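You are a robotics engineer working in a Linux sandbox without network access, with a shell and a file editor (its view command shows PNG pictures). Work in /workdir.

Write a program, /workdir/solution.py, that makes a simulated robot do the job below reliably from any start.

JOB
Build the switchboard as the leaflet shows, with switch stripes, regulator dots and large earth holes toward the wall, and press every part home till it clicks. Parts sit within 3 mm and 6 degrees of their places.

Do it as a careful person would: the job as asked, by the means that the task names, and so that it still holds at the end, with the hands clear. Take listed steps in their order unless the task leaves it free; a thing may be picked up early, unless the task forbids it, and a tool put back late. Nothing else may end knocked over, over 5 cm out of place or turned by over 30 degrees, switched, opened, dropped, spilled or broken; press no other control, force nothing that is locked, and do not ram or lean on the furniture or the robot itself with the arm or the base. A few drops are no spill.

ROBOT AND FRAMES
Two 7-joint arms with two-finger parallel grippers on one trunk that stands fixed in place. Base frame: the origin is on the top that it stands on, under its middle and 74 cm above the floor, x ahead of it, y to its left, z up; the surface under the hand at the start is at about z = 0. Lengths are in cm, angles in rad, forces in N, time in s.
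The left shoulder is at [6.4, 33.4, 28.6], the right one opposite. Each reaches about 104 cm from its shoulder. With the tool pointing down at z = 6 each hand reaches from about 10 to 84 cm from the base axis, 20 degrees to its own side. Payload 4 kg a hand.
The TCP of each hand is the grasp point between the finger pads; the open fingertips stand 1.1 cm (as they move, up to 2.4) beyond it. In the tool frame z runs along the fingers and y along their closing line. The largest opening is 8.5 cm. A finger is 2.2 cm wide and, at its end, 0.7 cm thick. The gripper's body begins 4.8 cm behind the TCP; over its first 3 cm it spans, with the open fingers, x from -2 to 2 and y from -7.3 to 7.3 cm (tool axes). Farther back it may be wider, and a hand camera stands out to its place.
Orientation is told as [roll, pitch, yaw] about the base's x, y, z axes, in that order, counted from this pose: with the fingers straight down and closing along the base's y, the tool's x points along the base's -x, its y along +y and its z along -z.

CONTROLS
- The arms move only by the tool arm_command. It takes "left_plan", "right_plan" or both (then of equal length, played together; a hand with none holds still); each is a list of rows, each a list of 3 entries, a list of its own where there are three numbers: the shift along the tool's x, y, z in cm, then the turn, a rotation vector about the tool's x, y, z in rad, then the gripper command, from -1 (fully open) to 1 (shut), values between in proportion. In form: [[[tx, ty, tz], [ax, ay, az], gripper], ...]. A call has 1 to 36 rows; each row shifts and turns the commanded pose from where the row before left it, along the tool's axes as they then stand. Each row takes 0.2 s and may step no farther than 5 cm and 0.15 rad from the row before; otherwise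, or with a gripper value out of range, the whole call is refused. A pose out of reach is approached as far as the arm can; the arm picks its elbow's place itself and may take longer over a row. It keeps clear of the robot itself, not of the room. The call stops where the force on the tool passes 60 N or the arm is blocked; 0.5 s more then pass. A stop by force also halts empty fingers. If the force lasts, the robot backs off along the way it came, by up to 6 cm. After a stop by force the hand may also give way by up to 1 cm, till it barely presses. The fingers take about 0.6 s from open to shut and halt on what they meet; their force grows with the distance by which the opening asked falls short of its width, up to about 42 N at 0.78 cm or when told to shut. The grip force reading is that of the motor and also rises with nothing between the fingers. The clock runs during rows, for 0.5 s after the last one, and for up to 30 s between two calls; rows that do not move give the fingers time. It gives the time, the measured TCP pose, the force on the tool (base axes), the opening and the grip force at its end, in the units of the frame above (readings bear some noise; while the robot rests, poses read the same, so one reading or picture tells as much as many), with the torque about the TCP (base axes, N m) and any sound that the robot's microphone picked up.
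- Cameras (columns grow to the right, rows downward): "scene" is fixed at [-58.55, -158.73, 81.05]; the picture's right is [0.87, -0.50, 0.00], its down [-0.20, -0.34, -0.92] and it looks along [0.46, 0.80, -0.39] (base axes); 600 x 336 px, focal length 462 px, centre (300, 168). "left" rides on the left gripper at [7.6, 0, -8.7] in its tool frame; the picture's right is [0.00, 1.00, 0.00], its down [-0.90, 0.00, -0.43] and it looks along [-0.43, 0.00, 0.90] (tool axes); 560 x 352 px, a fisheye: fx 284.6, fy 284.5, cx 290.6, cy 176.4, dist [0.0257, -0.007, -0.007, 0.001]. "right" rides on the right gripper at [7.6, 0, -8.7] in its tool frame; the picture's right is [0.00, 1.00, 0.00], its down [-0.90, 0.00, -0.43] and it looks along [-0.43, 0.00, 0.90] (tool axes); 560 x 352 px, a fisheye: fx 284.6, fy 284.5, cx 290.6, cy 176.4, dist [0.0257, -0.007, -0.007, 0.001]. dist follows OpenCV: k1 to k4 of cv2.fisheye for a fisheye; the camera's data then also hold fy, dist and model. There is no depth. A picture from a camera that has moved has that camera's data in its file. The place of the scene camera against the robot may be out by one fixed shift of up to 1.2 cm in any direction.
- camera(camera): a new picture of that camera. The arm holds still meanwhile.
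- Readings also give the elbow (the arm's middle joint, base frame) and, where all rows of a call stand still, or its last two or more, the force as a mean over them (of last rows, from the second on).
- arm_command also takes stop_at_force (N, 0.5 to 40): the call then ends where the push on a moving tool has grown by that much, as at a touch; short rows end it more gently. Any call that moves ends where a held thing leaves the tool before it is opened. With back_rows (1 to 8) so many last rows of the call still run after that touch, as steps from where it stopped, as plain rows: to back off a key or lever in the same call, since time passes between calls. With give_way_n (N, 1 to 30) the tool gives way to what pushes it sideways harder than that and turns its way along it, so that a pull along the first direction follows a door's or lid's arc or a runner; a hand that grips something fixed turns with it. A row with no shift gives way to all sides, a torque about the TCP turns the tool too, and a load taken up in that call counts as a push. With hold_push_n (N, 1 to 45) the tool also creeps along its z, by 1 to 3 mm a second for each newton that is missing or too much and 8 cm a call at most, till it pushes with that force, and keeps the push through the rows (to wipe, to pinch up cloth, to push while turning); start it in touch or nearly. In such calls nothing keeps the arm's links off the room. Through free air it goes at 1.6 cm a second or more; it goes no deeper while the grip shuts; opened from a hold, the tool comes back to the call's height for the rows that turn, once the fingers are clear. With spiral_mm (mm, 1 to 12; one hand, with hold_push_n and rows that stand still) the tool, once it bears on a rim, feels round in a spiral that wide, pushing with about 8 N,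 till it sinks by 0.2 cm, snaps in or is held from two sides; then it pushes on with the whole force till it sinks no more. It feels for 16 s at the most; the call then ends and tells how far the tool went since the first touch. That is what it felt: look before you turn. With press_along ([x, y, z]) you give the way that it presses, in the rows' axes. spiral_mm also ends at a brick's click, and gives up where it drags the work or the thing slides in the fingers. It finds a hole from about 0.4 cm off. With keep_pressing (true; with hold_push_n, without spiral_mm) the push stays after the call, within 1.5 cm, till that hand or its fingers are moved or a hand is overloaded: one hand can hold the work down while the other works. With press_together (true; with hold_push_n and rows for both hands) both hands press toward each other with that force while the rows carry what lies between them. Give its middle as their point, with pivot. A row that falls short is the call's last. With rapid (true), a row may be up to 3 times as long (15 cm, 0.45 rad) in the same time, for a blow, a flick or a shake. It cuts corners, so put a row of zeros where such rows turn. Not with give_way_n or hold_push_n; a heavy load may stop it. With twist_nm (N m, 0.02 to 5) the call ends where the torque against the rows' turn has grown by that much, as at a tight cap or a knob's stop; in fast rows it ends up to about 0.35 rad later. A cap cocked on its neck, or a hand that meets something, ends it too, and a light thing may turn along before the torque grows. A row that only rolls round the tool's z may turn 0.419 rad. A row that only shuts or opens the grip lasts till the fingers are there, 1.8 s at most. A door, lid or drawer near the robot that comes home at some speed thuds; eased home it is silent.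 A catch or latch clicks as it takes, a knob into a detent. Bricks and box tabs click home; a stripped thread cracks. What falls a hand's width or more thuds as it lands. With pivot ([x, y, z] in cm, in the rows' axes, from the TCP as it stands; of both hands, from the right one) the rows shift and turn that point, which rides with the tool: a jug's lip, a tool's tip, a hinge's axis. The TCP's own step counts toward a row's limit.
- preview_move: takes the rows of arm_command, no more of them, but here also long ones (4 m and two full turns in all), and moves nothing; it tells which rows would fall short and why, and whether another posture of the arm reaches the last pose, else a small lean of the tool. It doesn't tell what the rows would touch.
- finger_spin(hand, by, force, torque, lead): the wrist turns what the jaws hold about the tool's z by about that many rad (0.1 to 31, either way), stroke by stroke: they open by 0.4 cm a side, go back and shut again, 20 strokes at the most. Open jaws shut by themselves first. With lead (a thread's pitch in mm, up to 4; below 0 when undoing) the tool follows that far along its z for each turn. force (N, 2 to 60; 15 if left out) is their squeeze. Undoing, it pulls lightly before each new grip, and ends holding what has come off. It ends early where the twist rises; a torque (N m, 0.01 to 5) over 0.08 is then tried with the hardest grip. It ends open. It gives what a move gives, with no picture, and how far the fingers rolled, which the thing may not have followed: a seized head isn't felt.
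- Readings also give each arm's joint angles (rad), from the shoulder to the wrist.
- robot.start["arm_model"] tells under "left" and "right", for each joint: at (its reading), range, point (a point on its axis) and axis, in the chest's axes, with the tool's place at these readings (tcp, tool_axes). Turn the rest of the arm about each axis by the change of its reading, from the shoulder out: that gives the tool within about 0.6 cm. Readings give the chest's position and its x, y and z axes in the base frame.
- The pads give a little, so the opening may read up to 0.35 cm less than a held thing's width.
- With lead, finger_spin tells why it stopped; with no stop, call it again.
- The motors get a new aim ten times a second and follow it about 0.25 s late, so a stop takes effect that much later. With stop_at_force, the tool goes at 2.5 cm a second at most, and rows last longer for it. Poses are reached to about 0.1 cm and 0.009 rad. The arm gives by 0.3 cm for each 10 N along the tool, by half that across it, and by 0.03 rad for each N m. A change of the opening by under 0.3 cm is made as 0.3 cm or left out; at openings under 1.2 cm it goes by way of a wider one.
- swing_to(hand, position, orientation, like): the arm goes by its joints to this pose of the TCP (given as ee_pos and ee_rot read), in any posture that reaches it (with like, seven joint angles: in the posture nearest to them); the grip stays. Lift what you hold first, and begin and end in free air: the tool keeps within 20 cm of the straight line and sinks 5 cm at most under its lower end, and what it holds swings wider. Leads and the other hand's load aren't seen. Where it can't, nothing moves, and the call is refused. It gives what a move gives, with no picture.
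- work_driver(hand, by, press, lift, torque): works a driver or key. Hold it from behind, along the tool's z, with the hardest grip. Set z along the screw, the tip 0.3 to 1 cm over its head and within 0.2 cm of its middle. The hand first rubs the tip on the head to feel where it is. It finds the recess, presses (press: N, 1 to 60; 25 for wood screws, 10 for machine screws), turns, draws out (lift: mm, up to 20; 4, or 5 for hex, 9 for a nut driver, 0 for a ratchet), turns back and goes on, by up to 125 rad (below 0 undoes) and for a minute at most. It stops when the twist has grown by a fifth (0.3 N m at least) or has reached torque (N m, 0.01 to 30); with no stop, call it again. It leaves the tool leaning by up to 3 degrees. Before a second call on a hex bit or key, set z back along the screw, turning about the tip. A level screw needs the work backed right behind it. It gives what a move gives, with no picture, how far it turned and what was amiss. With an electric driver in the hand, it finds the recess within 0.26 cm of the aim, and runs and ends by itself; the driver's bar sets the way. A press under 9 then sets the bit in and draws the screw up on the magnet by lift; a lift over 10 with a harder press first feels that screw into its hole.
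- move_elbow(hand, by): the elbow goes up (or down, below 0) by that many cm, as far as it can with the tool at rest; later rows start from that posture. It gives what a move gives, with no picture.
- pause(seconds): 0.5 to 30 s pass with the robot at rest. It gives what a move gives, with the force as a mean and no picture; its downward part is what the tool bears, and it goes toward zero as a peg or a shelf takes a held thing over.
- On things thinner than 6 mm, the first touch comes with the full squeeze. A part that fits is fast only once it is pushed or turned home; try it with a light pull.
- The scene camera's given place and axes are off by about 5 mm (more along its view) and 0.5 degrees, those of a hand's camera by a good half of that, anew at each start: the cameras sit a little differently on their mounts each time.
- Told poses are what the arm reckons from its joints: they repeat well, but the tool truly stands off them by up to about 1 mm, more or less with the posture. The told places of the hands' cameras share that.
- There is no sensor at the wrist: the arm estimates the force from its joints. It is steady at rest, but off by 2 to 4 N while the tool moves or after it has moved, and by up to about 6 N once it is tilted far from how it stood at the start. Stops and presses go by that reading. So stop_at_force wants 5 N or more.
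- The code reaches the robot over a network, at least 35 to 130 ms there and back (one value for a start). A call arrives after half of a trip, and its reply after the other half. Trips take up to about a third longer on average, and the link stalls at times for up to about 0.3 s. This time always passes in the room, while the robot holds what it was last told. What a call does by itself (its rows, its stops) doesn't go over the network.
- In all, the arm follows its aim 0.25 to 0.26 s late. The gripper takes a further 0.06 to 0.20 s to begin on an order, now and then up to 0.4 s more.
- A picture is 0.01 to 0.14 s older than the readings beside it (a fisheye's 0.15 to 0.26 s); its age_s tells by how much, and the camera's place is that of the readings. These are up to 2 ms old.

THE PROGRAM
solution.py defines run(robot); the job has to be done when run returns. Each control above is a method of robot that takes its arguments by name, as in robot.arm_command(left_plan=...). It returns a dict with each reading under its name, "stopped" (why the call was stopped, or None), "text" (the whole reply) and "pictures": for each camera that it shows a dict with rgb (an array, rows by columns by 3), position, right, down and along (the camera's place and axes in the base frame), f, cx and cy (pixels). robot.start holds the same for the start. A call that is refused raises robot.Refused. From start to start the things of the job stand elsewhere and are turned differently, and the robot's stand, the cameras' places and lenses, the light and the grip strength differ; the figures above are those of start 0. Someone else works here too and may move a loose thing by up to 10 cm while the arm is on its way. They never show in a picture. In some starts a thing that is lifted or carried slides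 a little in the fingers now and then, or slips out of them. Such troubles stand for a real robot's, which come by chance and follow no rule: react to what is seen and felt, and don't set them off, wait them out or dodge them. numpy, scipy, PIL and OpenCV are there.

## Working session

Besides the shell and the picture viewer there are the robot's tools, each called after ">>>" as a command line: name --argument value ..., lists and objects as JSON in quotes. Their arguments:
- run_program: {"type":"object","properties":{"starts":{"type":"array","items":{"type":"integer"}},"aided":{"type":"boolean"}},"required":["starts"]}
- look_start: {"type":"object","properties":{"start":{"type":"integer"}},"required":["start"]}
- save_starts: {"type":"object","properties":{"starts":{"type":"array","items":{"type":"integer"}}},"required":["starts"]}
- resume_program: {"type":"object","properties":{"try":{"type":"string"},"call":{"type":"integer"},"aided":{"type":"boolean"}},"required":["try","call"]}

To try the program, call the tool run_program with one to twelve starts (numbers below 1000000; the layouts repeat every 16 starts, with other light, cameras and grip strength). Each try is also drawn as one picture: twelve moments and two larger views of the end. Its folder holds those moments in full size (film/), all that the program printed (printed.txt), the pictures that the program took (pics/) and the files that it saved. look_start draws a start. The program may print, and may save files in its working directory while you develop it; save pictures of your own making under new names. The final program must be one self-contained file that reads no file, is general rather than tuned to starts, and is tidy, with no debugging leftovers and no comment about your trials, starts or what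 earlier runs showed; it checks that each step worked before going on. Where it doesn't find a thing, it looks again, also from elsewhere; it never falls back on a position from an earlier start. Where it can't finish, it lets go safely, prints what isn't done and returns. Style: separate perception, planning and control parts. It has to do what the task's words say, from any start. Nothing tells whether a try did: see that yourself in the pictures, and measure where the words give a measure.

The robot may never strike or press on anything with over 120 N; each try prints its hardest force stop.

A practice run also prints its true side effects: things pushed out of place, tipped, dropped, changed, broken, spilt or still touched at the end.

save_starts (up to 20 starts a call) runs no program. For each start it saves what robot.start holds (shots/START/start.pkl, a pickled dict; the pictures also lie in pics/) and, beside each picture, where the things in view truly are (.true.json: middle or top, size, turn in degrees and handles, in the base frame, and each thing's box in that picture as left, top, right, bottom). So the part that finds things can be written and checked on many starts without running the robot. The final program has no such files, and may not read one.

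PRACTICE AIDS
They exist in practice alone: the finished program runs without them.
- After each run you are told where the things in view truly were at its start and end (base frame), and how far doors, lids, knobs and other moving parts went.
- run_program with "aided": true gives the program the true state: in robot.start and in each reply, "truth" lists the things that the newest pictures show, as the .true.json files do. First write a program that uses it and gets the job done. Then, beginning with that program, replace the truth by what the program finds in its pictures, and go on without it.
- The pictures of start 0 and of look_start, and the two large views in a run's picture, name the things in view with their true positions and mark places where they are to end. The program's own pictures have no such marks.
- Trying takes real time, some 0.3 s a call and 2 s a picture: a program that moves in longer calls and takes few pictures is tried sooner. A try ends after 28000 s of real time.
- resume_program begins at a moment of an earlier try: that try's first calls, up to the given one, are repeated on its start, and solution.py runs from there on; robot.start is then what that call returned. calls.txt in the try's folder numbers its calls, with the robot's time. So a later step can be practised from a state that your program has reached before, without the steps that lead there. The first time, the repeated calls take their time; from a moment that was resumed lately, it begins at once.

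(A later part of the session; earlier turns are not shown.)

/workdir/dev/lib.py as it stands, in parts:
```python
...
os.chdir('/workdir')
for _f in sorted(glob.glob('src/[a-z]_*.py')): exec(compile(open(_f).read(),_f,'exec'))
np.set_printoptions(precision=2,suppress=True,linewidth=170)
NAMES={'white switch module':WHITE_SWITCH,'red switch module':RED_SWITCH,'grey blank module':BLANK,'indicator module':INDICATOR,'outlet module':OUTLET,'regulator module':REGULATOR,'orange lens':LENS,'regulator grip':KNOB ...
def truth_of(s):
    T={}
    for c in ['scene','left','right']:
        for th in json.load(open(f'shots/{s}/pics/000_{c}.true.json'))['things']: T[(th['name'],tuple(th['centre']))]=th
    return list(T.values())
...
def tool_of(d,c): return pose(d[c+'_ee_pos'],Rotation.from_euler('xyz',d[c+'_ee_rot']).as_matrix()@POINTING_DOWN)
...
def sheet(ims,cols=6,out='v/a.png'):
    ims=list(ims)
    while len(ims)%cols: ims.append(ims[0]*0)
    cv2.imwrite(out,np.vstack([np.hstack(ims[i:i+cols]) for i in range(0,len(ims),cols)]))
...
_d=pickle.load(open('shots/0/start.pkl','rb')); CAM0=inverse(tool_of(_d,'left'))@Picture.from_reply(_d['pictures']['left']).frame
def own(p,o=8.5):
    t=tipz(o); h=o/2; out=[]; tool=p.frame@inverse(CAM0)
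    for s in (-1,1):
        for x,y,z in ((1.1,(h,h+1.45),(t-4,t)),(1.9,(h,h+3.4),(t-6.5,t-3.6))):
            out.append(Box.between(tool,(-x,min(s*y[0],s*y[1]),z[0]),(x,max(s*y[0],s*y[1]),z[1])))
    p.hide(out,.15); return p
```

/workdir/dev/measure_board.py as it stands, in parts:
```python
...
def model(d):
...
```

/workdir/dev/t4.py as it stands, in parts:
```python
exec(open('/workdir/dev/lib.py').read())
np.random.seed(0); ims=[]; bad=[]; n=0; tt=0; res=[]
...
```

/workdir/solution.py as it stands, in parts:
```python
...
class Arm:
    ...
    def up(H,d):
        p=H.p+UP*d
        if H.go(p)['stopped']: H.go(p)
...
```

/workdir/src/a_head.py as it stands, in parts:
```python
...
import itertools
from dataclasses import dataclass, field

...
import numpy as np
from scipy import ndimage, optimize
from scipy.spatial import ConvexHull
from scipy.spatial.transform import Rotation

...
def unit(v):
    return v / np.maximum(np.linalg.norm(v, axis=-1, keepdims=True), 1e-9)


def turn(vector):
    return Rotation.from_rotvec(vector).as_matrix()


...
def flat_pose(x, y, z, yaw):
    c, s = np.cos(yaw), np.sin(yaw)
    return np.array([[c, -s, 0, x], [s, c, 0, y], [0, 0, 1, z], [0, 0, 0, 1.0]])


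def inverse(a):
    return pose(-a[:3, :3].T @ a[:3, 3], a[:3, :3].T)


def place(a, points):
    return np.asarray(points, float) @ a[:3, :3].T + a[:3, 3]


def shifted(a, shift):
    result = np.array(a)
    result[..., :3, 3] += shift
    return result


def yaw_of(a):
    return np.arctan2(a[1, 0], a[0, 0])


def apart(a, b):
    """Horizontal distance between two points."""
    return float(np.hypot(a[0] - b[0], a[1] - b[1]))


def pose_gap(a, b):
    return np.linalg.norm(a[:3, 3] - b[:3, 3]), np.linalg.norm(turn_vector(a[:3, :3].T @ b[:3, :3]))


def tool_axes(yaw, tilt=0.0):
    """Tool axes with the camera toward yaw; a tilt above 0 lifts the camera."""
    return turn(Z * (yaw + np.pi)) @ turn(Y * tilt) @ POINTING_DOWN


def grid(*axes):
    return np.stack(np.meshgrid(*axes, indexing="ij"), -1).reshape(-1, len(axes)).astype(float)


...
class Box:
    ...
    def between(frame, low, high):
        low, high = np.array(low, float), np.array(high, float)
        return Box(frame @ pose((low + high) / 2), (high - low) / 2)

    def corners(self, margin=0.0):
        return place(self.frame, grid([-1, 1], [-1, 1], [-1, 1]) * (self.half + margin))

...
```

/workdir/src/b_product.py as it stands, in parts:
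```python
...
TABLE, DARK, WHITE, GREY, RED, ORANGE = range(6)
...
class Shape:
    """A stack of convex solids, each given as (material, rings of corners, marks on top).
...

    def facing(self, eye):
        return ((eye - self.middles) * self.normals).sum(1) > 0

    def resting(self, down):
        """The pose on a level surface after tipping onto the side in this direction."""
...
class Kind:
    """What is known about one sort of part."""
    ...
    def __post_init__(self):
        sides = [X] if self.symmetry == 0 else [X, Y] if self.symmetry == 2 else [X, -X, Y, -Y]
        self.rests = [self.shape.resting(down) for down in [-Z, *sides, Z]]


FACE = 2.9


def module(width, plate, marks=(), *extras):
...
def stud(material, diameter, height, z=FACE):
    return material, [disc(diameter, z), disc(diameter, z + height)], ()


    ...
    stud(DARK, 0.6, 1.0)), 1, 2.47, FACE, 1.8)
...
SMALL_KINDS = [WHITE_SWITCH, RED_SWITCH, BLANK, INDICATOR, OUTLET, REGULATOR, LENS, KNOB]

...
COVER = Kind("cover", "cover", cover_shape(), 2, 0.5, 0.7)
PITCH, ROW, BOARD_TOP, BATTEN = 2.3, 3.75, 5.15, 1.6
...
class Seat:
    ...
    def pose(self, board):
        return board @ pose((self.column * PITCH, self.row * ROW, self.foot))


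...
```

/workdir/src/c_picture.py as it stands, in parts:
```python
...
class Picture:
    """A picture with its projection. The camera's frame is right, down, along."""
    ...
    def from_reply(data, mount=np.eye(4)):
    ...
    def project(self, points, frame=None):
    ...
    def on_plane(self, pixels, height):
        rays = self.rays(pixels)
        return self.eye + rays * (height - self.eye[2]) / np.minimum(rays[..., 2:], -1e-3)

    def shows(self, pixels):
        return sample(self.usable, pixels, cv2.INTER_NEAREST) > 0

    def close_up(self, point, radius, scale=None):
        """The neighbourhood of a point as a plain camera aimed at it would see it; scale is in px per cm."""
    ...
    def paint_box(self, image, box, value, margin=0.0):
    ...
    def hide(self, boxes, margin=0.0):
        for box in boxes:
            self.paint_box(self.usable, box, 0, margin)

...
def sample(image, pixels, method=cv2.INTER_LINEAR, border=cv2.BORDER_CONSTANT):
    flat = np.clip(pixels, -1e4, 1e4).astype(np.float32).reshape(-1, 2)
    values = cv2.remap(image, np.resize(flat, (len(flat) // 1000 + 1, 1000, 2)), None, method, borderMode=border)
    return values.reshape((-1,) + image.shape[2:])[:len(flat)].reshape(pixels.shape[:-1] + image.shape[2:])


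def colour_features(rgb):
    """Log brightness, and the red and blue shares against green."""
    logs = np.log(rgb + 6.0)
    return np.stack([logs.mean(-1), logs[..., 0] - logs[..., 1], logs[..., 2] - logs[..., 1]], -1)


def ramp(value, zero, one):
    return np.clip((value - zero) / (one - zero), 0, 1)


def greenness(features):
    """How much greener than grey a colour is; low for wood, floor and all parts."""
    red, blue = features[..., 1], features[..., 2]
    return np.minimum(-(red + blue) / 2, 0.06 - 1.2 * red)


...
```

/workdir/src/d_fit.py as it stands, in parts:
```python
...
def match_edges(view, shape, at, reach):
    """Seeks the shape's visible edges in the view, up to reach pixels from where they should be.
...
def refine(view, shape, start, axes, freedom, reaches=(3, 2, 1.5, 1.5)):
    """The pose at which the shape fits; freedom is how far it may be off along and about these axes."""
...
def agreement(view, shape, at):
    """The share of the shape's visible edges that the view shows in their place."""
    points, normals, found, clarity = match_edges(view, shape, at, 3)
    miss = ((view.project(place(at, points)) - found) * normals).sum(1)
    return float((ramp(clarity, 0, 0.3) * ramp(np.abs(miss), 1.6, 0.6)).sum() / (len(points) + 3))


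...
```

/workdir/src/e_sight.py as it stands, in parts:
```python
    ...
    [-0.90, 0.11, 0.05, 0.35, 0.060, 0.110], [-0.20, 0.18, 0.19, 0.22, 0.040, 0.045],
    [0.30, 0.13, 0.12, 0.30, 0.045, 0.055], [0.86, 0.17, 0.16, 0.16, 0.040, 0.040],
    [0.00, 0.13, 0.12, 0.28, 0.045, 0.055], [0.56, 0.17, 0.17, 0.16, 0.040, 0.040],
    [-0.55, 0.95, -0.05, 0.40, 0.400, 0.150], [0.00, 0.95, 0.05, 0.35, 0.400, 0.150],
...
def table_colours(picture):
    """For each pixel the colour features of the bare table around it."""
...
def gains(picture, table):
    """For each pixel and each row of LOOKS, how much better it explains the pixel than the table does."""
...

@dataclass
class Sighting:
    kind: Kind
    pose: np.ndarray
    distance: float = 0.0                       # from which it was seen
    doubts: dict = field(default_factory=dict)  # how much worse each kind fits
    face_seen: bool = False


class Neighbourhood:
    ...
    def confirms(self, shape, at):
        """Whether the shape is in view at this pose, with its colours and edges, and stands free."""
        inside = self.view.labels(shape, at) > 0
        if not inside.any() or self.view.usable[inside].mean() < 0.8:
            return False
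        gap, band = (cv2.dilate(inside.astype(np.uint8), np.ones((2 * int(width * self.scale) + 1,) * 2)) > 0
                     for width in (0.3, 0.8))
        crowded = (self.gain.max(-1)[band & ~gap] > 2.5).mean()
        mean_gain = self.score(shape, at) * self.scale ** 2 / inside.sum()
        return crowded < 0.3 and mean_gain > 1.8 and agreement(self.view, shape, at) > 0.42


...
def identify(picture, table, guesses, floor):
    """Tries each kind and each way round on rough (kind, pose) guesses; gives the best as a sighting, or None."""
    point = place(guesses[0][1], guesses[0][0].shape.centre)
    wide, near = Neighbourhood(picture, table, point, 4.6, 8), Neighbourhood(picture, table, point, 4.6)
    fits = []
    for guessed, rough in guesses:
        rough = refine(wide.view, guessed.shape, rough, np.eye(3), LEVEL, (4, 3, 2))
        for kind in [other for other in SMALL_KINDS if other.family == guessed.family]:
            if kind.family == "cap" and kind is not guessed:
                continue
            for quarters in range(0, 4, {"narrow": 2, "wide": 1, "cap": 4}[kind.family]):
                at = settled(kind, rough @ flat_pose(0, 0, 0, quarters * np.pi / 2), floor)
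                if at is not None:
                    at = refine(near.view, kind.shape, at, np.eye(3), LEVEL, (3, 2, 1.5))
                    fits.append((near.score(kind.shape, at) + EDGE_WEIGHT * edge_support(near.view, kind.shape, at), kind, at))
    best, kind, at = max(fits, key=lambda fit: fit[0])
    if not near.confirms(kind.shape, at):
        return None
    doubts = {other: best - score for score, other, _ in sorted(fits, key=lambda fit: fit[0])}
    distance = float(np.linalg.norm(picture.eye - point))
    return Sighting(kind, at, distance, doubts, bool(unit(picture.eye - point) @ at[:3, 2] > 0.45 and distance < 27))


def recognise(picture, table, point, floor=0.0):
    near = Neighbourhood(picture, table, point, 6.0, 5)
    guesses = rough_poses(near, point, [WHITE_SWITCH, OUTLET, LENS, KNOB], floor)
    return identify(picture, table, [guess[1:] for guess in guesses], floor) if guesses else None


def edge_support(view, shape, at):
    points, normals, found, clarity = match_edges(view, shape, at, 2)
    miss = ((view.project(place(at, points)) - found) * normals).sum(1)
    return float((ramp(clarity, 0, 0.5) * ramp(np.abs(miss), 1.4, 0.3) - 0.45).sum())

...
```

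```bash
cd /workdir; python3 - <<'E'
s=open('/workdir/src/b_product.py').read()
s=s.replace('''        sides = [X] if self.symmetry == 0 else [X, Y] if self.symmetry == 2 else [X, -X, Y, -Y]
''','''        sides = [X, -X] if self.symmetry == 0 else [X, -X, Y, -Y]
''')
s=s.replace('''        self.rests = [self.shape.resting(down) for down in [-Z, *sides, Z]]
''','''        self.rests = [self.shape.resting(down) for down in [-Z, *sides, Z]]

    def alike(self):
        """The turns of the part's frame that leave the part as it is."""
        return [flat_pose(0, 0, 0, yaw) for yaw in np.linspace(0, 2 * np.pi, self.symmetry or 12, endpoint=False)]
''')
s=s.replace('''LENS = Kind("lens", "cap", Shape(stud(ORANGE, 1.63, 1.4, 0)), 0, 0.95, 1.4)
KNOB = Kind("regulator grip", "cap", Shape(stud(DARK, 2.66, 1.6, 0)), 0, 1.05, 1.6)
''','''LENS = Kind("lens", "cap", Shape(stud(ORANGE, 1.63, 1.4, 0)), 0, 1.15, 1.4)
KNOB = Kind("regulator grip", "cap", Shape(stud(DARK, 2.66, 1.6, 0)), 0, 1.2, 1.6)
''')
s=s.replace('''    def facing(self, eye):''','''    def box(self, at):
        return Box.between(at, self.low, self.high)

    def facing(self, eye):''')
open('/workdir/src/b_product.py','w').write(s)
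s=open('/workdir/src/a_head.py').read()
s=s.replace("from dataclasses import dataclass, field","from dataclasses import dataclass, field, replace")
s=s.replace("from scipy import ndimage, optimize\n","from scipy import ndimage\nfrom scipy.sparse.csgraph import dijkstra\n")
s=s[:s.index('@dataclass\nclass Capsule')]+'''def line_distance(points, start, end):
    line, offset = end - start, points - start
    share = np.clip((offset * line).sum(-1) / (line * line).sum(-1), 0, 1)
    return np.linalg.norm(offset - share[..., None] * line, axis=-1)


def balls_along(start, end, count, radius):
    """Balls as rows of x, y, z and radius."""
    centres = np.linspace(start, end, count, axis=-2)
    return np.concatenate([centres, np.full(centres.shape[:-1] + (1,), radius)], -1)
'''
open('/workdir/src/a_head.py','w').write(s)
E
cat > src/bb_robot.py <<'E'


# ======================================================================================
# The robot's shape and kinematics
# ======================================================================================

SIDES = ("left", "right")
WIDEST = 8.5
LINK_RADIUS = 5.0
POLE = np.concatenate([balls_along([0, 0, 1], [0, 0, 7], 3, 5.8), balls_along([-10, 0, 11], [5.5, 0, 11], 6, 4.6),
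                       balls_along([-2.5, 0, 14], [-25, 0, 110], 25, 3.8)])


def fingertip(opening):
    """How far the fingertips stand beyond the TCP."""
    return np.sqrt(32.66 - (opening / 2 - 0.5) ** 2) - 3.29


def hand_balls(opening, narrowest):
    """The hand in the tool's frame, for all openings between these two."""
    inner, tip = opening / 2, fingertip(narrowest)
    half = [(x, inner + out, tip - back, 0) for x in (-1.1, 0, 1.1) for out, back in ((0, 0), (0.7, 0), (1.4, 0.6))]
    half += [(x, inner + 0.7, tip - back, 0.8) for x in (-0.45, 0.45) for back in (1.3, 2.4, 3.5)]
    half += [(0, inner + 1.2, tip - 5.5, 2.1), (0, inner / 2 + 3.4, -5.4, 2.1), (0, 5.4, -7.5, 2.2),
             (0, 2, -7, 2.3), (5.8, 2.6, -15.2, 2.6)]
    middle = [(8.1, 0, -9.9, 2.4), (5, 0, -11.5, 2.2), (-3.8, 0, -10.2, 2.6)]
    return np.concatenate([half, np.array(half) * [1, -1, 1, 1], middle, balls_along(Z * -12.5, Z * -31, 6, 4.4)])


def finger_boxes(tool, opening):
    """What the fingers hide from their own camera."""
    inner, tip = opening / 2, fingertip(opening)
    spans = [(1.1, inner, inner + 1.45, tip - 4, tip), (1.9, inner, inner + 3.2, tip - 6.5, tip - 3.7),
             (1.9, inner / 2, 7.5, -8, min(-4.2, tip - 7.5))]
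    return [Box.between(tool @ flat_pose(0, 0, 0, yaw), (-x, near, back), (x, far, front))
            for yaw in (0, np.pi) for x, near, far, back, front in spans]


def joint_turns(angles, axis):
    """Rotation matrices about y (axis 1) or z (axis 2)."""
    first, second = (axis + 1) % 3, (axis + 2) % 3
    result = np.zeros(np.shape(angles) + (3, 3))
    result[..., axis, axis] = 1
    result[..., first, first] = result[..., second, second] = np.cos(angles)
    result[..., second, first] = np.sin(angles)
    result[..., first, second] = -result[..., second, first]
    return result


def chain(angles):
    """The rotation of joints that turn about z, y, z and so on."""
    result = joint_turns(angles[0], 2)
    for index, angle in enumerate(angles[1:]):
        result = result @ joint_turns(angle, 1 + index % 2)
    return result


def wrapped(angle):
    return (angle + np.pi) % (2 * np.pi) - np.pi


class Kinematics:
    """One arm, measured from the robot's model of it stretched straight up."""
    SWIVELS = np.array([0, 0.45, -0.45, 0.95, -0.95, 1.5, -1.5])

    def __init__(self, model, chest):
        points, axes = np.array(model["point"]) + chest, unit(np.array(model["axis"]))
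        tool = pose(np.array(model["tcp"]) + chest, Rotation.from_matrix(np.transpose(model["tool_axes"])).as_matrix())
        for index in reversed(range(7)):
            undo = pose(points[index], turn(-axes[index] * model["at"][index])) @ pose(-points[index])
            points[index + 1:], axes[index + 1:] = place(undo, points[index + 1:]), axes[index + 1:] @ undo[:3, :3].T
            tool = undo @ tool
        self.signs = np.sign((axes * [Z, Y, Z, Y, Z, Y, Z]).sum(1))
        self.limits = np.array(model["range"]).T
        self.shoulder = np.r_[points[0, :2], points[1, 2]]
        self.upper_arm = np.array([0, points[2, 1] - points[0, 1], points[3, 2] - points[1, 2]])
        self.forearm = np.array([0, points[4, 1] - points[2, 1], points[5, 2] - points[3, 2]])
        self.hand_length = tool[2, 3] - points[5, 2]
        self.tool_axes = tool[:3, :3]
        self.column = balls_along(self.shoulder * [1, 1, 0.05], self.shoulder, 8, LINK_RADIUS + 0.3)

    def forward(self, joints):
        """Elbow, wrist and tool pose for any array of postures."""
        angles = np.moveaxis(joints * self.signs, -1, 0)
        upper = chain(angles[:2])
        lower = upper @ chain(angles[2:4])
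        hand = lower @ chain(angles[4:])
        elbow = self.shoulder + upper @ self.upper_arm
        wrist = elbow + lower @ self.forearm
        tool = np.zeros(elbow.shape[:-1] + (4, 4))
        tool[..., :3, :3], tool[..., 3, 3] = hand @ self.tool_axes, 1
        tool[..., :3, 3] = wrist + hand[..., 2] * self.hand_length
        return elbow, wrist, tool

    def links(self, elbow, wrist):
        shoulder = np.broadcast_to(self.shoulder, elbow.shape)
        return np.concatenate([balls_along(shoulder, elbow, 9, LINK_RADIUS + 0.4)[..., 1:, :],
                               balls_along(elbow, wrist, 7, LINK_RADIUS)[..., 1:, :]], -2)

    def balls(self, joints, opening):
        """The whole arm in one posture."""
        elbow, wrist, tool = self.forward(joints)
        hand = hand_balls(opening, opening)
        hand = np.column_stack([place(tool, hand[:, :3]), hand[:, 3]])
        return np.concatenate([self.column, self.links(elbow, wrist), hand[hand[:, 3] > 0]])

    def postures(self, tools):
        """All elbow-up postures for each tool pose, and how awkward each is (infinite if impossible)."""
        (_, first, upper), (_, second, lower), swivel = self.upper_arm, self.forearm, self.SWIVELS
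        hand = tools[:, None, :3, :3] @ self.tool_axes.T
        wrist = tools[:, None, :3, 3] - hand[..., 2] * self.hand_length - self.shoulder
        excess = (wrist ** 2).sum(-1) - self.upper_arm @ self.upper_arm - self.forearm @ self.forearm
        with np.errstate(invalid="ignore", divide="ignore"):
            a, b = 2 * upper * lower, 2 * first * lower * np.sin(swivel)
            bend = np.arctan2(b, a) + np.arccos((excess - 2 * first * second * np.cos(swivel)) / np.hypot(a, b))
            local = self.upper_arm + chain([swivel, bend]) @ self.forearm
            radius = np.hypot(wrist[..., 0], wrist[..., 1])
            heading = np.arctan2(wrist[..., 1], wrist[..., 0]) - np.arcsin(local[..., 1] / radius)
            lean = (np.arctan2(np.sqrt(radius ** 2 - local[..., 1] ** 2), wrist[..., 2])
                    - np.arctan2(local[..., 0], local[..., 2]))
            rest = np.swapaxes(chain([heading, lean, swivel, bend]), -1, -2) @ hand
            angles = np.stack(np.broadcast_arrays(
                heading, lean, swivel, bend, np.arctan2(rest[..., 1, 2], rest[..., 0, 2]),
                np.arccos(np.clip(rest[..., 2, 2], -1, 1)), np.arctan2(rest[..., 2, 1], -rest[..., 2, 0])), -1)
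        flipped = angles * [1, 1, 1, 1, 1, -1, 1] + np.array([0, 0, 0, 0, np.pi, 0, np.pi])
        joints = np.nan_to_num(wrapped(np.concatenate([angles, flipped], 1)) * self.signs, nan=np.pi)
        room = np.minimum(joints - self.limits[0], self.limits[1] - joints).min(-1)
        size = np.abs(joints)
        cost = 2 * size[..., 2] + 3 * ramp(room, 0.25, 0) + 5 * ramp(size[..., 3], 0.75, 0.3)
        cost += 3 * ramp(size[..., 4], 1.6, 3) + 3 * ramp(size[..., 0], 2.0, 3)
        return joints, np.where((room > 0.05) & (size[..., 3] > 0.3), cost, np.inf)


def swing_time(first, second):
    return 0.8 + 2.9 * np.abs(first - second).max(-1)
E
cat > src/f_scene.py <<'E'


# ======================================================================================
# Perception: the scene
# ======================================================================================

def best_placement(evidence, plane, yaws, weights):
    """Slides a pattern over evidence on a level grid; gives its best pose and score.

    weights(u, v) gives the pattern, for each layer of evidence, at these distances from its middle.
    """
    step = plane[1, 0, 0] - plane[0, 0, 0]
    steps = np.arange(-int(17 / step), int(17 / step) + 1) * step
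    x, y = np.meshgrid(steps, steps, indexing="ij")
    results = []
    for yaw in yaws:
        patterns = weights(np.abs(x * np.cos(yaw) + y * np.sin(yaw)), np.abs(y * np.cos(yaw) - x * np.sin(yaw)))
        scores = sum(cv2.filter2D(layer.astype(np.float32), -1, pattern.astype(np.float32), borderType=cv2.BORDER_CONSTANT)
                     for layer, pattern in zip(evidence, patterns))
        results.append((scores.max(), flat_pose(*plane.reshape(-1, 3)[scores.argmax()], yaw)))
    return max(results, key=lambda result: result[0])[::-1]


def level_grid(centre, reach, step):
    steps = np.arange(-reach, reach + step / 2, step)
    return (grid(steps, steps, [0]) + centre).reshape(len(steps), len(steps), 3)


def share(region):
    return region / region.sum()


def against_table(picture):
    """Colour features, the table's typical ones, and how little each pixel looks like the table."""
    features = colour_features(cv2.GaussianBlur(picture.rgb, (0, 0), 0.6))
    green = greenness(features)
    return features, np.median(features[green > np.percentile(green, 80)], 0), ramp(green, 0.13, 0.05)


def find_board(pictures, near=None):
    """The board, up to half a turn, as a grey plate with two darker rows; with the strength of the evidence."""
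    if near is None:
        plane, yaws = level_grid([45, 0, BOARD_TOP], 75, 0.5), np.radians(np.arange(0, 180, 4))
    else:
        plane, yaws = level_grid(near[:3, 3], 18, 0.2), yaw_of(near) + np.radians(np.arange(-7, 8))
    blur = 2.5 / (plane[1, 0, 0] - plane[0, 0, 0])
    plate, shade = np.zeros((2,) + plane.shape[:2])
    for picture in pictures:
        features, table, foreign = against_table(picture)
        off = features - table
        pixels = picture.project(plane)
        seen = picture.shows(pixels)
        grey = seen * sample(foreign * ramp(off[..., 0], 0.55, 0.3) * ramp(off[..., 1] - off[..., 2], 0.4, 0.2), pixels)
        brightness = sample(features[..., 0], pixels)
        mean = cv2.GaussianBlur(brightness * grey, (0, 0), blur) / (cv2.GaussianBlur(grey, (0, 0), blur) + 1e-3)
        plate += (2 * grey - 1) * seen
        shade += np.clip(brightness - mean, -0.4, 0.4) * grey

    def weights(u, v):
        top, rows = (u < 10.9) & (v < 7.7), (u < 9.1) & (np.abs(v - ROW) < 2.05)
        around = (u < 14) & (v < 11) & ((u > 11.4) | (v > 8.2))
        return share(top) - 0.5 * share(around), 3 * (share(top & ~rows) - share(rows))

    return best_placement([plate, shade], plane, yaws, weights)


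def facing_wall(board, pictures):
    """Turns the board's frame so that y points to the side where the leaflet hides the table."""
    def bare(side):
        points = place(board, grid(np.arange(-14, 15, 2), side * np.arange(23, 36, 2), [-BOARD_TOP]))
        return np.max([picture.shows(picture.project(points)) * (1 - sample(against_table(picture)[2], picture.project(points)))
                       for picture in pictures], 0).mean()

    return board if bare(-1) > bare(1) else board @ flat_pose(0, 0, 0, np.pi)


def find_cover(picture, centre, height):
    """The cover as a bright frame with two windows, refined by its edges; None if it is not in the picture."""
    plane = level_grid([*centre[:2], height + 0.7], 45, 0.5)
    features, table, foreign = against_table(picture)
    pixels = picture.project(plane)
    bright = sample(foreign * ramp(features[..., 0] - table[0], 0.15, 0.45), pixels)

    def weights(u, v):
        outline, windows = (u < 11.4) & (v < 8.2), (u < 9.3) & (np.abs(v - ROW) < 2.35)
        return [share(outline & ~windows) - 0.6 * share(windows) - 0.4 * share((u < 13.4) & (v < 10.2) & ~outline)]

    rough, score = best_placement([(bright - 0.5) * picture.shows(pixels)], plane, np.radians(np.arange(0, 180, 5)), weights)
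    return track_cover(picture, shifted(rough, -0.7 * Z)) if score > 0.45 else None


def track_cover(picture, rough):
    shape, freedom = COVER.shape, [0.7, 0.7, 0.15, 0.008, 0.008, 0.06]
    at = refine(picture.close_up(rough[:3, 3], 16, 7), shape, rough, np.eye(3), freedom, (6, 4, 3, 2))
    view = picture.close_up(at[:3, 3], 16)
    at = refine(view, shape, at, np.eye(3), freedom)
    if agreement(view, shape, at) < 0.6 or picture.shows(picture.project(place(at, shape.corners))).mean() < 0.3:
        return None
    return Sighting(COVER, at, float(np.linalg.norm(picture.eye - at[:3, 3])), {COVER: 0.0}, True)


@dataclass(eq=False)
class Part:
    """A loose part as it is believed to be."""
    kind: Kind
    pose: np.ndarray
    distance: float = np.inf
    doubts: dict = field(default_factory=dict)
    face_seen: bool = False
    floor: float = 0.0
    failed: list = field(default_factory=list)   # tool poses at which taking it went wrong

    @property
    def centre(self):
        return place(self.pose, self.kind.shape.centre)

    @property
    def box(self):
        return self.kind.shape.box(self.pose)

    def update(self, sighting):
        weight = min(1.0, (20 / sighting.distance) ** 2)
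        self.doubts = {kind: 0.6 * self.doubts.get(kind, 0) + weight * doubt for kind, doubt in sighting.doubts.items()}
        kind = min(self.doubts, key=self.doubts.get)
        self.kind, self.pose = kind, sighting.poses.get(kind, sighting.pose)
        self.distance, self.face_seen = sighting.distance, sighting.face_seen


class Scene:
    """All that the pictures have told about the table and what is on it."""
    STEP = 0.5

    def __init__(self, board):
        self.board = board
        self.boards = {}          # the board as each arm has measured it
        self.parts, self.seated, self.clutter = [], [], []
        self.battens = None
        self.ground = shifted(board, -board[2, 3] * Z)
        self.u, self.v = np.arange(-75, 75, self.STEP), np.arange(-50, 55, self.STEP)
        self.cells = place(self.ground, grid(self.u, self.v, [0])).reshape(len(self.u), len(self.v), 3)
        self.bare, self.bare_from_afar = np.zeros((2,) + self.cells.shape[:2], bool)
        self.covered = np.zeros(self.bare.shape, int)
        self.unsearched = np.zeros(self.bare.shape)
        self.search_again(board[:3, 3], 40)
        self.place_back()

    # ---- what stands in the way

    def fixtures(self):
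        top = -self.board[2, 3]
        return [Box.between(self.board, (-11.4, -8.2, top), (11.4, 8.2, 0)),
                Box.between(self.board, (-14.2, -10.4, top), (14.2, 10.4, top + 1.3)),
                Box.between(self.board, (4.3, 8, top), (6.8, 11, top + 4.2))]

    def seated_boxes(self):
        return [seat.kind.shape.box(seat.pose(self.board)) for seat in self.seated]

    def obstacles(self, without=None):
        boxes = [self.leaflet, self.wall, *self.fixtures(), *self.seated_boxes(), *self.clutter]
        boxes += [part.box for part in self.parts if part is not without]
        if self.battens is not None and not (without is not None and without.kind is COVER):
            boxes.append(self.battens)
        return boxes

    def place_back(self):
        """Puts the leaflet and the wall right behind the farthest bare table that has been seen."""
        bare = ndimage.binary_opening(self.bare, np.ones((3, 3)))
        middle = np.abs(self.u) < 15
        seen = np.flatnonzero((bare[middle].mean(0) > 0.15) & (self.v > 11) & (self.v < 30))
        front = self.v[seen[-1]] if len(seen) else 12.0
        before = bare & (self.v < front + 2)
        edge = np.max(np.where(before, self.v, 0), axis=1)
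        left, right = (max(np.percentile(edge[middle & (self.u * side > 0)], 70), front - 2) for side in (-1, 1))
        open_columns = bare[:, (self.v > front + 2) & (self.v < front + 6)].sum(1) > 3
        ends = [self.u[open_columns & (self.u * side > 12)] for side in (-1, 1)]
        low, high = ends[0].max(initial=-45), ends[1].min(initial=45)
        foot = self.ground @ flat_pose(0, (left + right) / 2, 0, np.clip((right - left) / 15, -0.07, 0.07))
        self.leaflet = Box.between(foot @ pose(axes=turn(X * -0.44)), (low - 0.5, -0.3, 0), (high + 0.5, 30, 35))
        wide = ndimage.binary_opening(self.bare | self.bare_from_afar, np.ones((9, 9)))
        wall = max(self.v[wide.any(0)].max(initial=0), front + 18) - 2
        self.wall = Box.between(self.ground, (-300, wall, -50), (300, wall + 100, 250))

    def place_clutter(self):
        """Boxes around whatever else was seen to stand on the table."""
        unknown = (self.covered > 0) & ~self.bare
        labels, count = ndimage.label(ndimage.binary_opening(unknown, np.ones((4, 4))))
        self.clutter = []
        for index, region in enumerate(ndimage.find_objects(labels), 1):
            points = self.cells[region][labels[region] == index][:, :2].astype(np.float32)
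            (x, y), (width, length), angle = cv2.minAreaRect(points)
            box = Box(flat_pose(x, y, 2.5, np.radians(angle)), np.array([width / 2 + 0.7, length / 2 + 0.7, 2.5]))
            if 9 < max(width, length) < 30 and all(box.distance(part.centre) > 2 for part in self.parts):
                self.clutter.append(box)

    def room_at(self):
        """For each cell the distance to the nearest cell that is not known to be bare table."""
        return ndimage.distance_transform_edt(ndimage.binary_closing(self.bare, np.ones((3, 3)))) * self.STEP

    # ---- looking

    def search_again(self, centre, spread):
        distance = np.linalg.norm((self.cells - centre)[..., :2], axis=-1)
        on_table = (np.abs(self.u) < 60)[:, None] & (np.abs(self.v) < 36)
        self.unsearched = np.maximum(self.unsearched, on_table / (1 + (distance / spread) ** 2))

    def note_bare_table(self, picture, green, from_afar=False):
        pixels = picture.project(self.cells)
        bare = picture.shows(pixels) & (sample(green.astype(np.uint8), pixels, cv2.INTER_NEAREST) > 0)
        if from_afar:
            self.bare_from_afar |= bare
        else:
            self.bare |= bare & (unit(picture.eye - self.cells)[..., 2] > 0.35)
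        self.place_back()

    def note(self, picture):
        """Brings the table's map and the loose parts up to date with a hand camera's picture."""
        table = table_colours(picture)
        foreign = cv2.GaussianBlur(gains(picture, table).max(-1), (0, 0), 1) > 2
        self.note_bare_table(picture, ~foreign & (greenness(colour_features(cv2.GaussianBlur(picture.rgb, (0, 0), 1))) > 0.09))
        self.note_cover(picture)
        small = [part for part in self.parts if part.kind is not COVER]
        for part in sorted(small, key=lambda part: np.linalg.norm(part.centre - picture.eye)):
            self.recheck(part, picture, table, foreign)
        unexplained = self.discover(picture, table, foreign)
        free = self.without(picture)
        pixels = picture.project(self.cells)
        offset = picture.eye - self.cells
        close = (np.linalg.norm(offset, axis=-1) < 55) & (unit(offset)[..., 2] > 0.6)
        self.covered += close & free.shows(pixels) & (sample(foreign.astype(np.uint8), pixels, cv2.INTER_NEAREST) > 0)
        self.unsearched[ndimage.binary_erosion(close & picture.shows(pixels), np.ones((9, 9))) & ~self.shadowed(picture)] = 0
        for point in unexplained:
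            near = np.linalg.norm((self.cells - point)[..., :2], axis=-1) < 3
            self.unsearched[near] = np.maximum(self.unsearched[near], 0.5)
        self.place_clutter()

    def shadowed(self, picture):
        """The cells that the fixed things hide in this picture, though they do not stand on them."""
        boxes = [self.leaflet, *self.fixtures()]
        mask = np.zeros_like(picture.usable)
        for box in boxes:
            picture.paint_box(mask, box, 1, 1.0)
        beside = np.min([box.distance(self.cells + Z) for box in boxes], 0) > 1
        return beside & (sample(mask, picture.project(self.cells), cv2.INTER_NEAREST) > 0)

    def without(self, picture, keep=None):
        """The picture with all known things masked, but for the part to keep."""
        boxes = [(box, 0, 0.5) for box in [self.leaflet, *self.fixtures()]] + [(box, 0, 0.2) for box in self.seated_boxes()]
        boxes += [(part.box, int(part is keep), 0.5 if part.kind is COVER else 0.2) for part in self.parts]
        boxes += [] if self.battens is None else [(self.battens, 0, 0.2)]
        mask = np.ones_like(picture.usable)
        for box, value, margin in sorted(boxes, key=lambda entry: -entry[0].distance(picture.eye)):
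            picture.paint_box(mask, box, value, margin)
        return replace(picture, usable=picture.usable & mask)

    def note_cover(self, picture):
        if any(seat.kind is COVER for seat in self.seated):
            return
        cover = next((part for part in self.parts if part.kind is COVER), None)
        sighting = None
        if cover is not None:
            distance = np.linalg.norm(cover.centre - picture.eye)
            if distance > min(1.2 * cover.distance + 8, 60) or picture.shows(picture.project(place(cover.pose, COVER.shape.corners))).mean() < 0.45:
                return
            sighting = track_cover(picture, cover.pose)
        sighting = sighting or find_cover(picture, picture.eye, BATTEN) or (cover and find_cover(picture, picture.eye, 0))
        if sighting and cover is None:
            cover = Part(COVER, sighting.pose)
            self.parts.append(cover)
            self.battens = self.battens or Box.between(flat_pose(*sighting.pose[:2, 3], 0, yaw_of(sighting.pose)), (-9.5, -8.8, 0), (9.5, 8.8, BATTEN))
        if sighting:
            cover.update(sighting)
        elif cover is not None and distance < 30:
            self.lose(cover)

    def lose(self, part):
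        self.parts.remove(part)
        self.search_again(part.centre, 10)

    def recheck(self, part, picture, table, foreign):
        """Drops a part that is gone from its place, and measures it anew where this picture shows it well."""
        distance = np.linalg.norm(part.centre - picture.eye)
        steep = unit(picture.eye - part.centre)[2] > 0.5
        if distance > 55 or not steep or not picture.shows(picture.project(part.centre)[None])[0]:
            return
        alone = self.without(picture, part)
        if alone.shows(picture.project(part.box.corners() * 0.8 + part.centre * 0.2)).mean() < 0.7:
            return
        if foreign[(picture.labels(part.kind.shape, part.pose) > 0) & (alone.usable > 0)].mean() < 0.2:
            self.lose(part)
        elif distance < max(0.85 * part.distance, 24):
            sighting = identify(alone, table, [(part.kind, part.pose)], part.floor)
            sighting = sighting or recognise(alone, table, part.centre, part.floor)
            if sighting:
                part.update(sighting)
            else:
                part.distance = np.inf

    def discover(self, picture, table, foreign):
        """Adds the parts that were not known yet; gives the places of things that it cannot make out."""
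        unexplained = []
        for _ in range(3):
            free = self.without(picture)
            blobs = cv2.morphologyEx(foreign.astype(np.uint8) & free.usable, cv2.MORPH_OPEN, np.ones((3, 3)))
            _, _, stats, centres = cv2.connectedComponentsWithStats(blobs)
            found = False
            for area, point in zip(stats[1:, cv2.CC_STAT_AREA], picture.on_plane(centres[1:], 1.2)):
                distance = np.linalg.norm(point - picture.eye)
                u, v, _ = place(inverse(self.ground), point)
                if (distance > 55 or picture.eye[2] < 0.55 * distance or not 1.3 < area * (distance / picture.focal[0]) ** 2 < 70
                        or abs(u) > 62 or abs(v) > 39 or any(apart(point, other) < 1.5 for other in unexplained)):
                    continue
                sighting = recognise(self.without(picture), table, point)
                if sighting:
                    part = Part(sighting.kind, sighting.pose)
                    part.update(sighting)
                    self.parts = [other for other in self.parts if apart(other.centre, part.centre) > 1.8] + [part]
                    found = True
                elif free.shows(picture.project(point + grid([-1.5, 1.5], [-1.5, 1.5], [0]))).all():
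                    unexplained.append(point)
            if not found:
                break
        return unexplained
E
python3 - <<'E'
s=open('/workdir/src/e_sight.py').read()
s=s.replace("    face_seen: bool = False\n","    face_seen: bool = False\n    poses: dict = field(default_factory=dict)   # the best pose of each kind\n")
s=s.replace('''    doubts = {other: best - score for score, other, _ in sorted(fits, key=lambda fit: fit[0])}
''','''    fits = sorted((fit for fit in fits if fit[1].family == kind.family), key=lambda fit: fit[0])
    doubts, poses = {fit[1]: best - fit[0] for fit in fits}, {fit[1]: fit[2] for fit in fits}
''').replace("and distance < 27))","and distance < 27), poses)")
s=s.replace("[0.86, 0.17, 0.16, 0.16, 0.040, 0.040]","[0.88, 0.17, 0.16, 0.24, 0.040, 0.040]").replace("[0.56, 0.17, 0.17, 0.16, 0.040, 0.040]","[0.60, 0.17, 0.17, 0.24, 0.040, 0.040]")
s=s.replace("[0.30, 0.13, 0.12, 0.30, 0.045, 0.055]","[0.25, 0.12, 0.10, 0.36, 0.050, 0.070]").replace("[0.00, 0.13, 0.12, 0.28, 0.045, 0.055]","[0.00, 0.12, 0.10, 0.36, 0.050, 0.070]")
s=s.replace("mean_gain > 1.8","mean_gain > 1.0")
s=s[:s.index("def edge_support")]+'''def feature_support(view, shape, at):
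    """How well the view bears out the edges of what stands on a module's face, or is drawn on it."""
    points, normals, found, clarity = match_edges(view, shape, at, 2)
    miss = ((view.project(place(at, points)) - found) * normals).sum(1)
    feature = (points[:, 2] > FACE - 0.01) & (np.abs(points[:, :2]) < shape.high[:2] - 0.1).all(1)
    return 0.2 * float((ramp(clarity, 0, 0.3) * ramp(np.abs(miss), 1.4, 0.4) - 0.4)[feature].sum())
'''
s=s.replace("EDGE_WEIGHT * edge_support(","feature_support(")
open('/workdir/src/e_sight.py','w').write(s)
s=open('/workdir/dev/lib.py').read().replace("'src/[a-z]_*.py'","'src/*.py'").replace("sorted(glob.glob('src/*.py'))","sorted(glob.glob('src/*.py'),key=lambda f:f.split('_')[0])")
s=s[:s.index("def own(")]+'''def own(p,o=8.5):
    p.hide(finger_boxes(p.frame@inverse(CAM0),o),.2); return p
'''
open('/workdir/dev/lib.py','w').write(s)
E
cat > dev/t5.py <<'E'
exec(open('/workdir/dev/lib.py').read())
ims=[]; boards={}
for s in range(16):
    d=pickle.load(open(f'shots/{s}/start.pkl','rb')); K={c:Kinematics(d['arm_model'][c],np.array(d['chest position'])) for c in SIDES}
    P={c:Picture.from_reply(v) for c,v in d['pictures'].items()}; err=[]
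    for c in SIDES:
        q=np.array(d[c+'_joint angles']); T=tool_of(d,c); J,C=K[c].postures(T[None]); ok=np.isfinite(C[0])
        err+=[*pose_gap(K[c].forward(q)[2],T),np.abs(K[c].forward(J[0,ok])[2]-T).max()]
        P[c].hide(finger_boxes(T,8.5),.3)
    t=time.time(); b,sc=find_board(P.values()); b=facing_wall(b,P.values()); b2,sc2=find_board(P.values(),b); boards[s]=b2
    S=Scene(b2); S.note_bare_table(P['scene'],against_table(P['scene'])[2]<.5,True); t1=time.time()
    for c in SIDES: S.note(P[c])
    T=truth_of(s); m=[min(T,key=lambda t:apart(t['centre'],p.centre)) for p in S.parts]
    print(s,np.round(err,3).max(),b2[:2,3],np.degrees(yaw_of(b2)).round(),round(sc,1),'t',round(t1-t,1),round(time.time()-t1,1),'found',len(S.parts),'cover',any(p.kind is COVER for p in S.parts),'bad',[(p.kind.name,p.centre.round()) for p,t in zip(S.parts,m) if apart(t['centre'],p.centre)>1.2 or NAMES.get(t['name'],COVER) is not p.kind],'leaf',place(inverse(S.ground),S.leaflet.corners()[[0,4]])[:,:2].round(1).ravel(),'wall',place(inverse(S.ground),S.wall.corners()[0])[1].round(),len(S.clutter))
    im=np.dstack([S.bare_from_afar*120,S.bare*150+S.unsearched*0,((S.covered>0)&~S.bare)*255]).astype(np.uint8).transpose(1,0,2)[::-1].copy()
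    for bx in S.obstacles()[2:]+[S.leaflet]:
        L=place(inverse(S.ground),bx.corners()); cv2.polylines(im,[cv2.convexHull(np.c_[(L[:,0]+75)*2,(55-L[:,1])*2].astype(np.int32))],True,(255,255,255))
    ims.append(cv2.resize(im,None,fx=1.5,fy=1.5))
sheet(ims,4); pickle.dump(boards,open('dev/boards2.pkl','wb'))
E
python3 dev/t5.py
```

```text
0 0.086 [ 29.8 -14.6] -90.0 4.5 t 0.6 1.2 found 5 cover True bad [] leaf [-30.9  21.8  14.4  18.8] wall 42.0 1
1 0.043 [ 40.  -19.5] -46.0 6.6 t 0.6 1.7 found 4 cover True bad [] leaf [-45.5  21.2  17.   21.2] wall 42.0 1
2 0.088 [46.2 24.7] -135.0 8.3 t 0.6 1.9 found 8 cover True bad [] leaf [-25.   19.7  28.5  19.7] wall 42.0 1
3 0.087 [ 46. -25.] -46.0 8.7 t 0.6 2.8 found 11 cover True bad [] leaf [-20.9  18.3  26.5  21.5] wall 42.0 1
4 0.077 [46.  24.7] -134.0 6.9 t 0.6 2.5 found 11 cover True bad [('regulator grip', array([ 27., -37.,   1.]))] leaf [-16.   20.5  34.   18.8] wall 43.0 1
5 0.049 [45.8 24.8] -136.0 7.0 t 0.6 1.5 found 6 cover False bad [('regulator grip', array([ 28., -37.,   1.]))] leaf [-36.4  18.1  21.   22.1] wall 42.0 1
6 0.077 [46.2 24.2] -136.0 6.1 t 0.6 2.0 found 10 cover True bad [] leaf [-44.9  17.1  18.   21.5] wall 42.0 0
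7 0.112 [ 39.  -17.8] -43.0 5.9 t 0.6 1.7 found 6 cover True bad [] leaf [-22.   21.7  27.   21.7] wall 44.0 0
8 0.092 [39.2 18. ] -136.0 7.8 t 0.6 2.3 found 10 cover False bad [] leaf [-14.   19.5  31.   21. ] wall 41.0 2
9 0.073 [ 42.2 -21. ] -45.0 7.5 t 0.6 2.1 found 7 cover True bad [] leaf [-19.4  18.1  41.4  22.4] wall 41.0 0
10 0.082 [ 31.8 -38.6] 136.0 5.6 t 0.6 2.4 found 11 cover False bad [] leaf [-19.   20.6  45.4  16. ] wall 43.0 0
11 0.101 [ 46.  -24.8] -46.0 7.4 t 0.5 1.7 found 8 cover False bad [] leaf [-23.9  17.3  41.4  21.9] wall 44.0 0
12 0.07 [ 45.8 -24.8] -44.0 7.6 t 0.6 2.4 found 8 cover True bad [] leaf [-24.9  19.1  25.5  22.4] wall 41.0 1
13 0.099 [ 46.  -24.9] -46.0 7.7 t 0.5 1.8 found 9 cover True bad [] leaf [-16.5  22.5  33.5  20.9] wall 43.0 1
14 0.083 [ 45.8 -25. ] -45.0 8.5 t 0.5 1.8 found 8 cover True bad [] leaf [-27.5  22.2  40.   22.2] wall 41.0 0
15 0.109 [ 45.7 -25. ] -44.0 7.3 t 0.5 1.5 found 5 cover True bad [] leaf [-15.   18.7  40.5  18.7] wall 41.0 1
```

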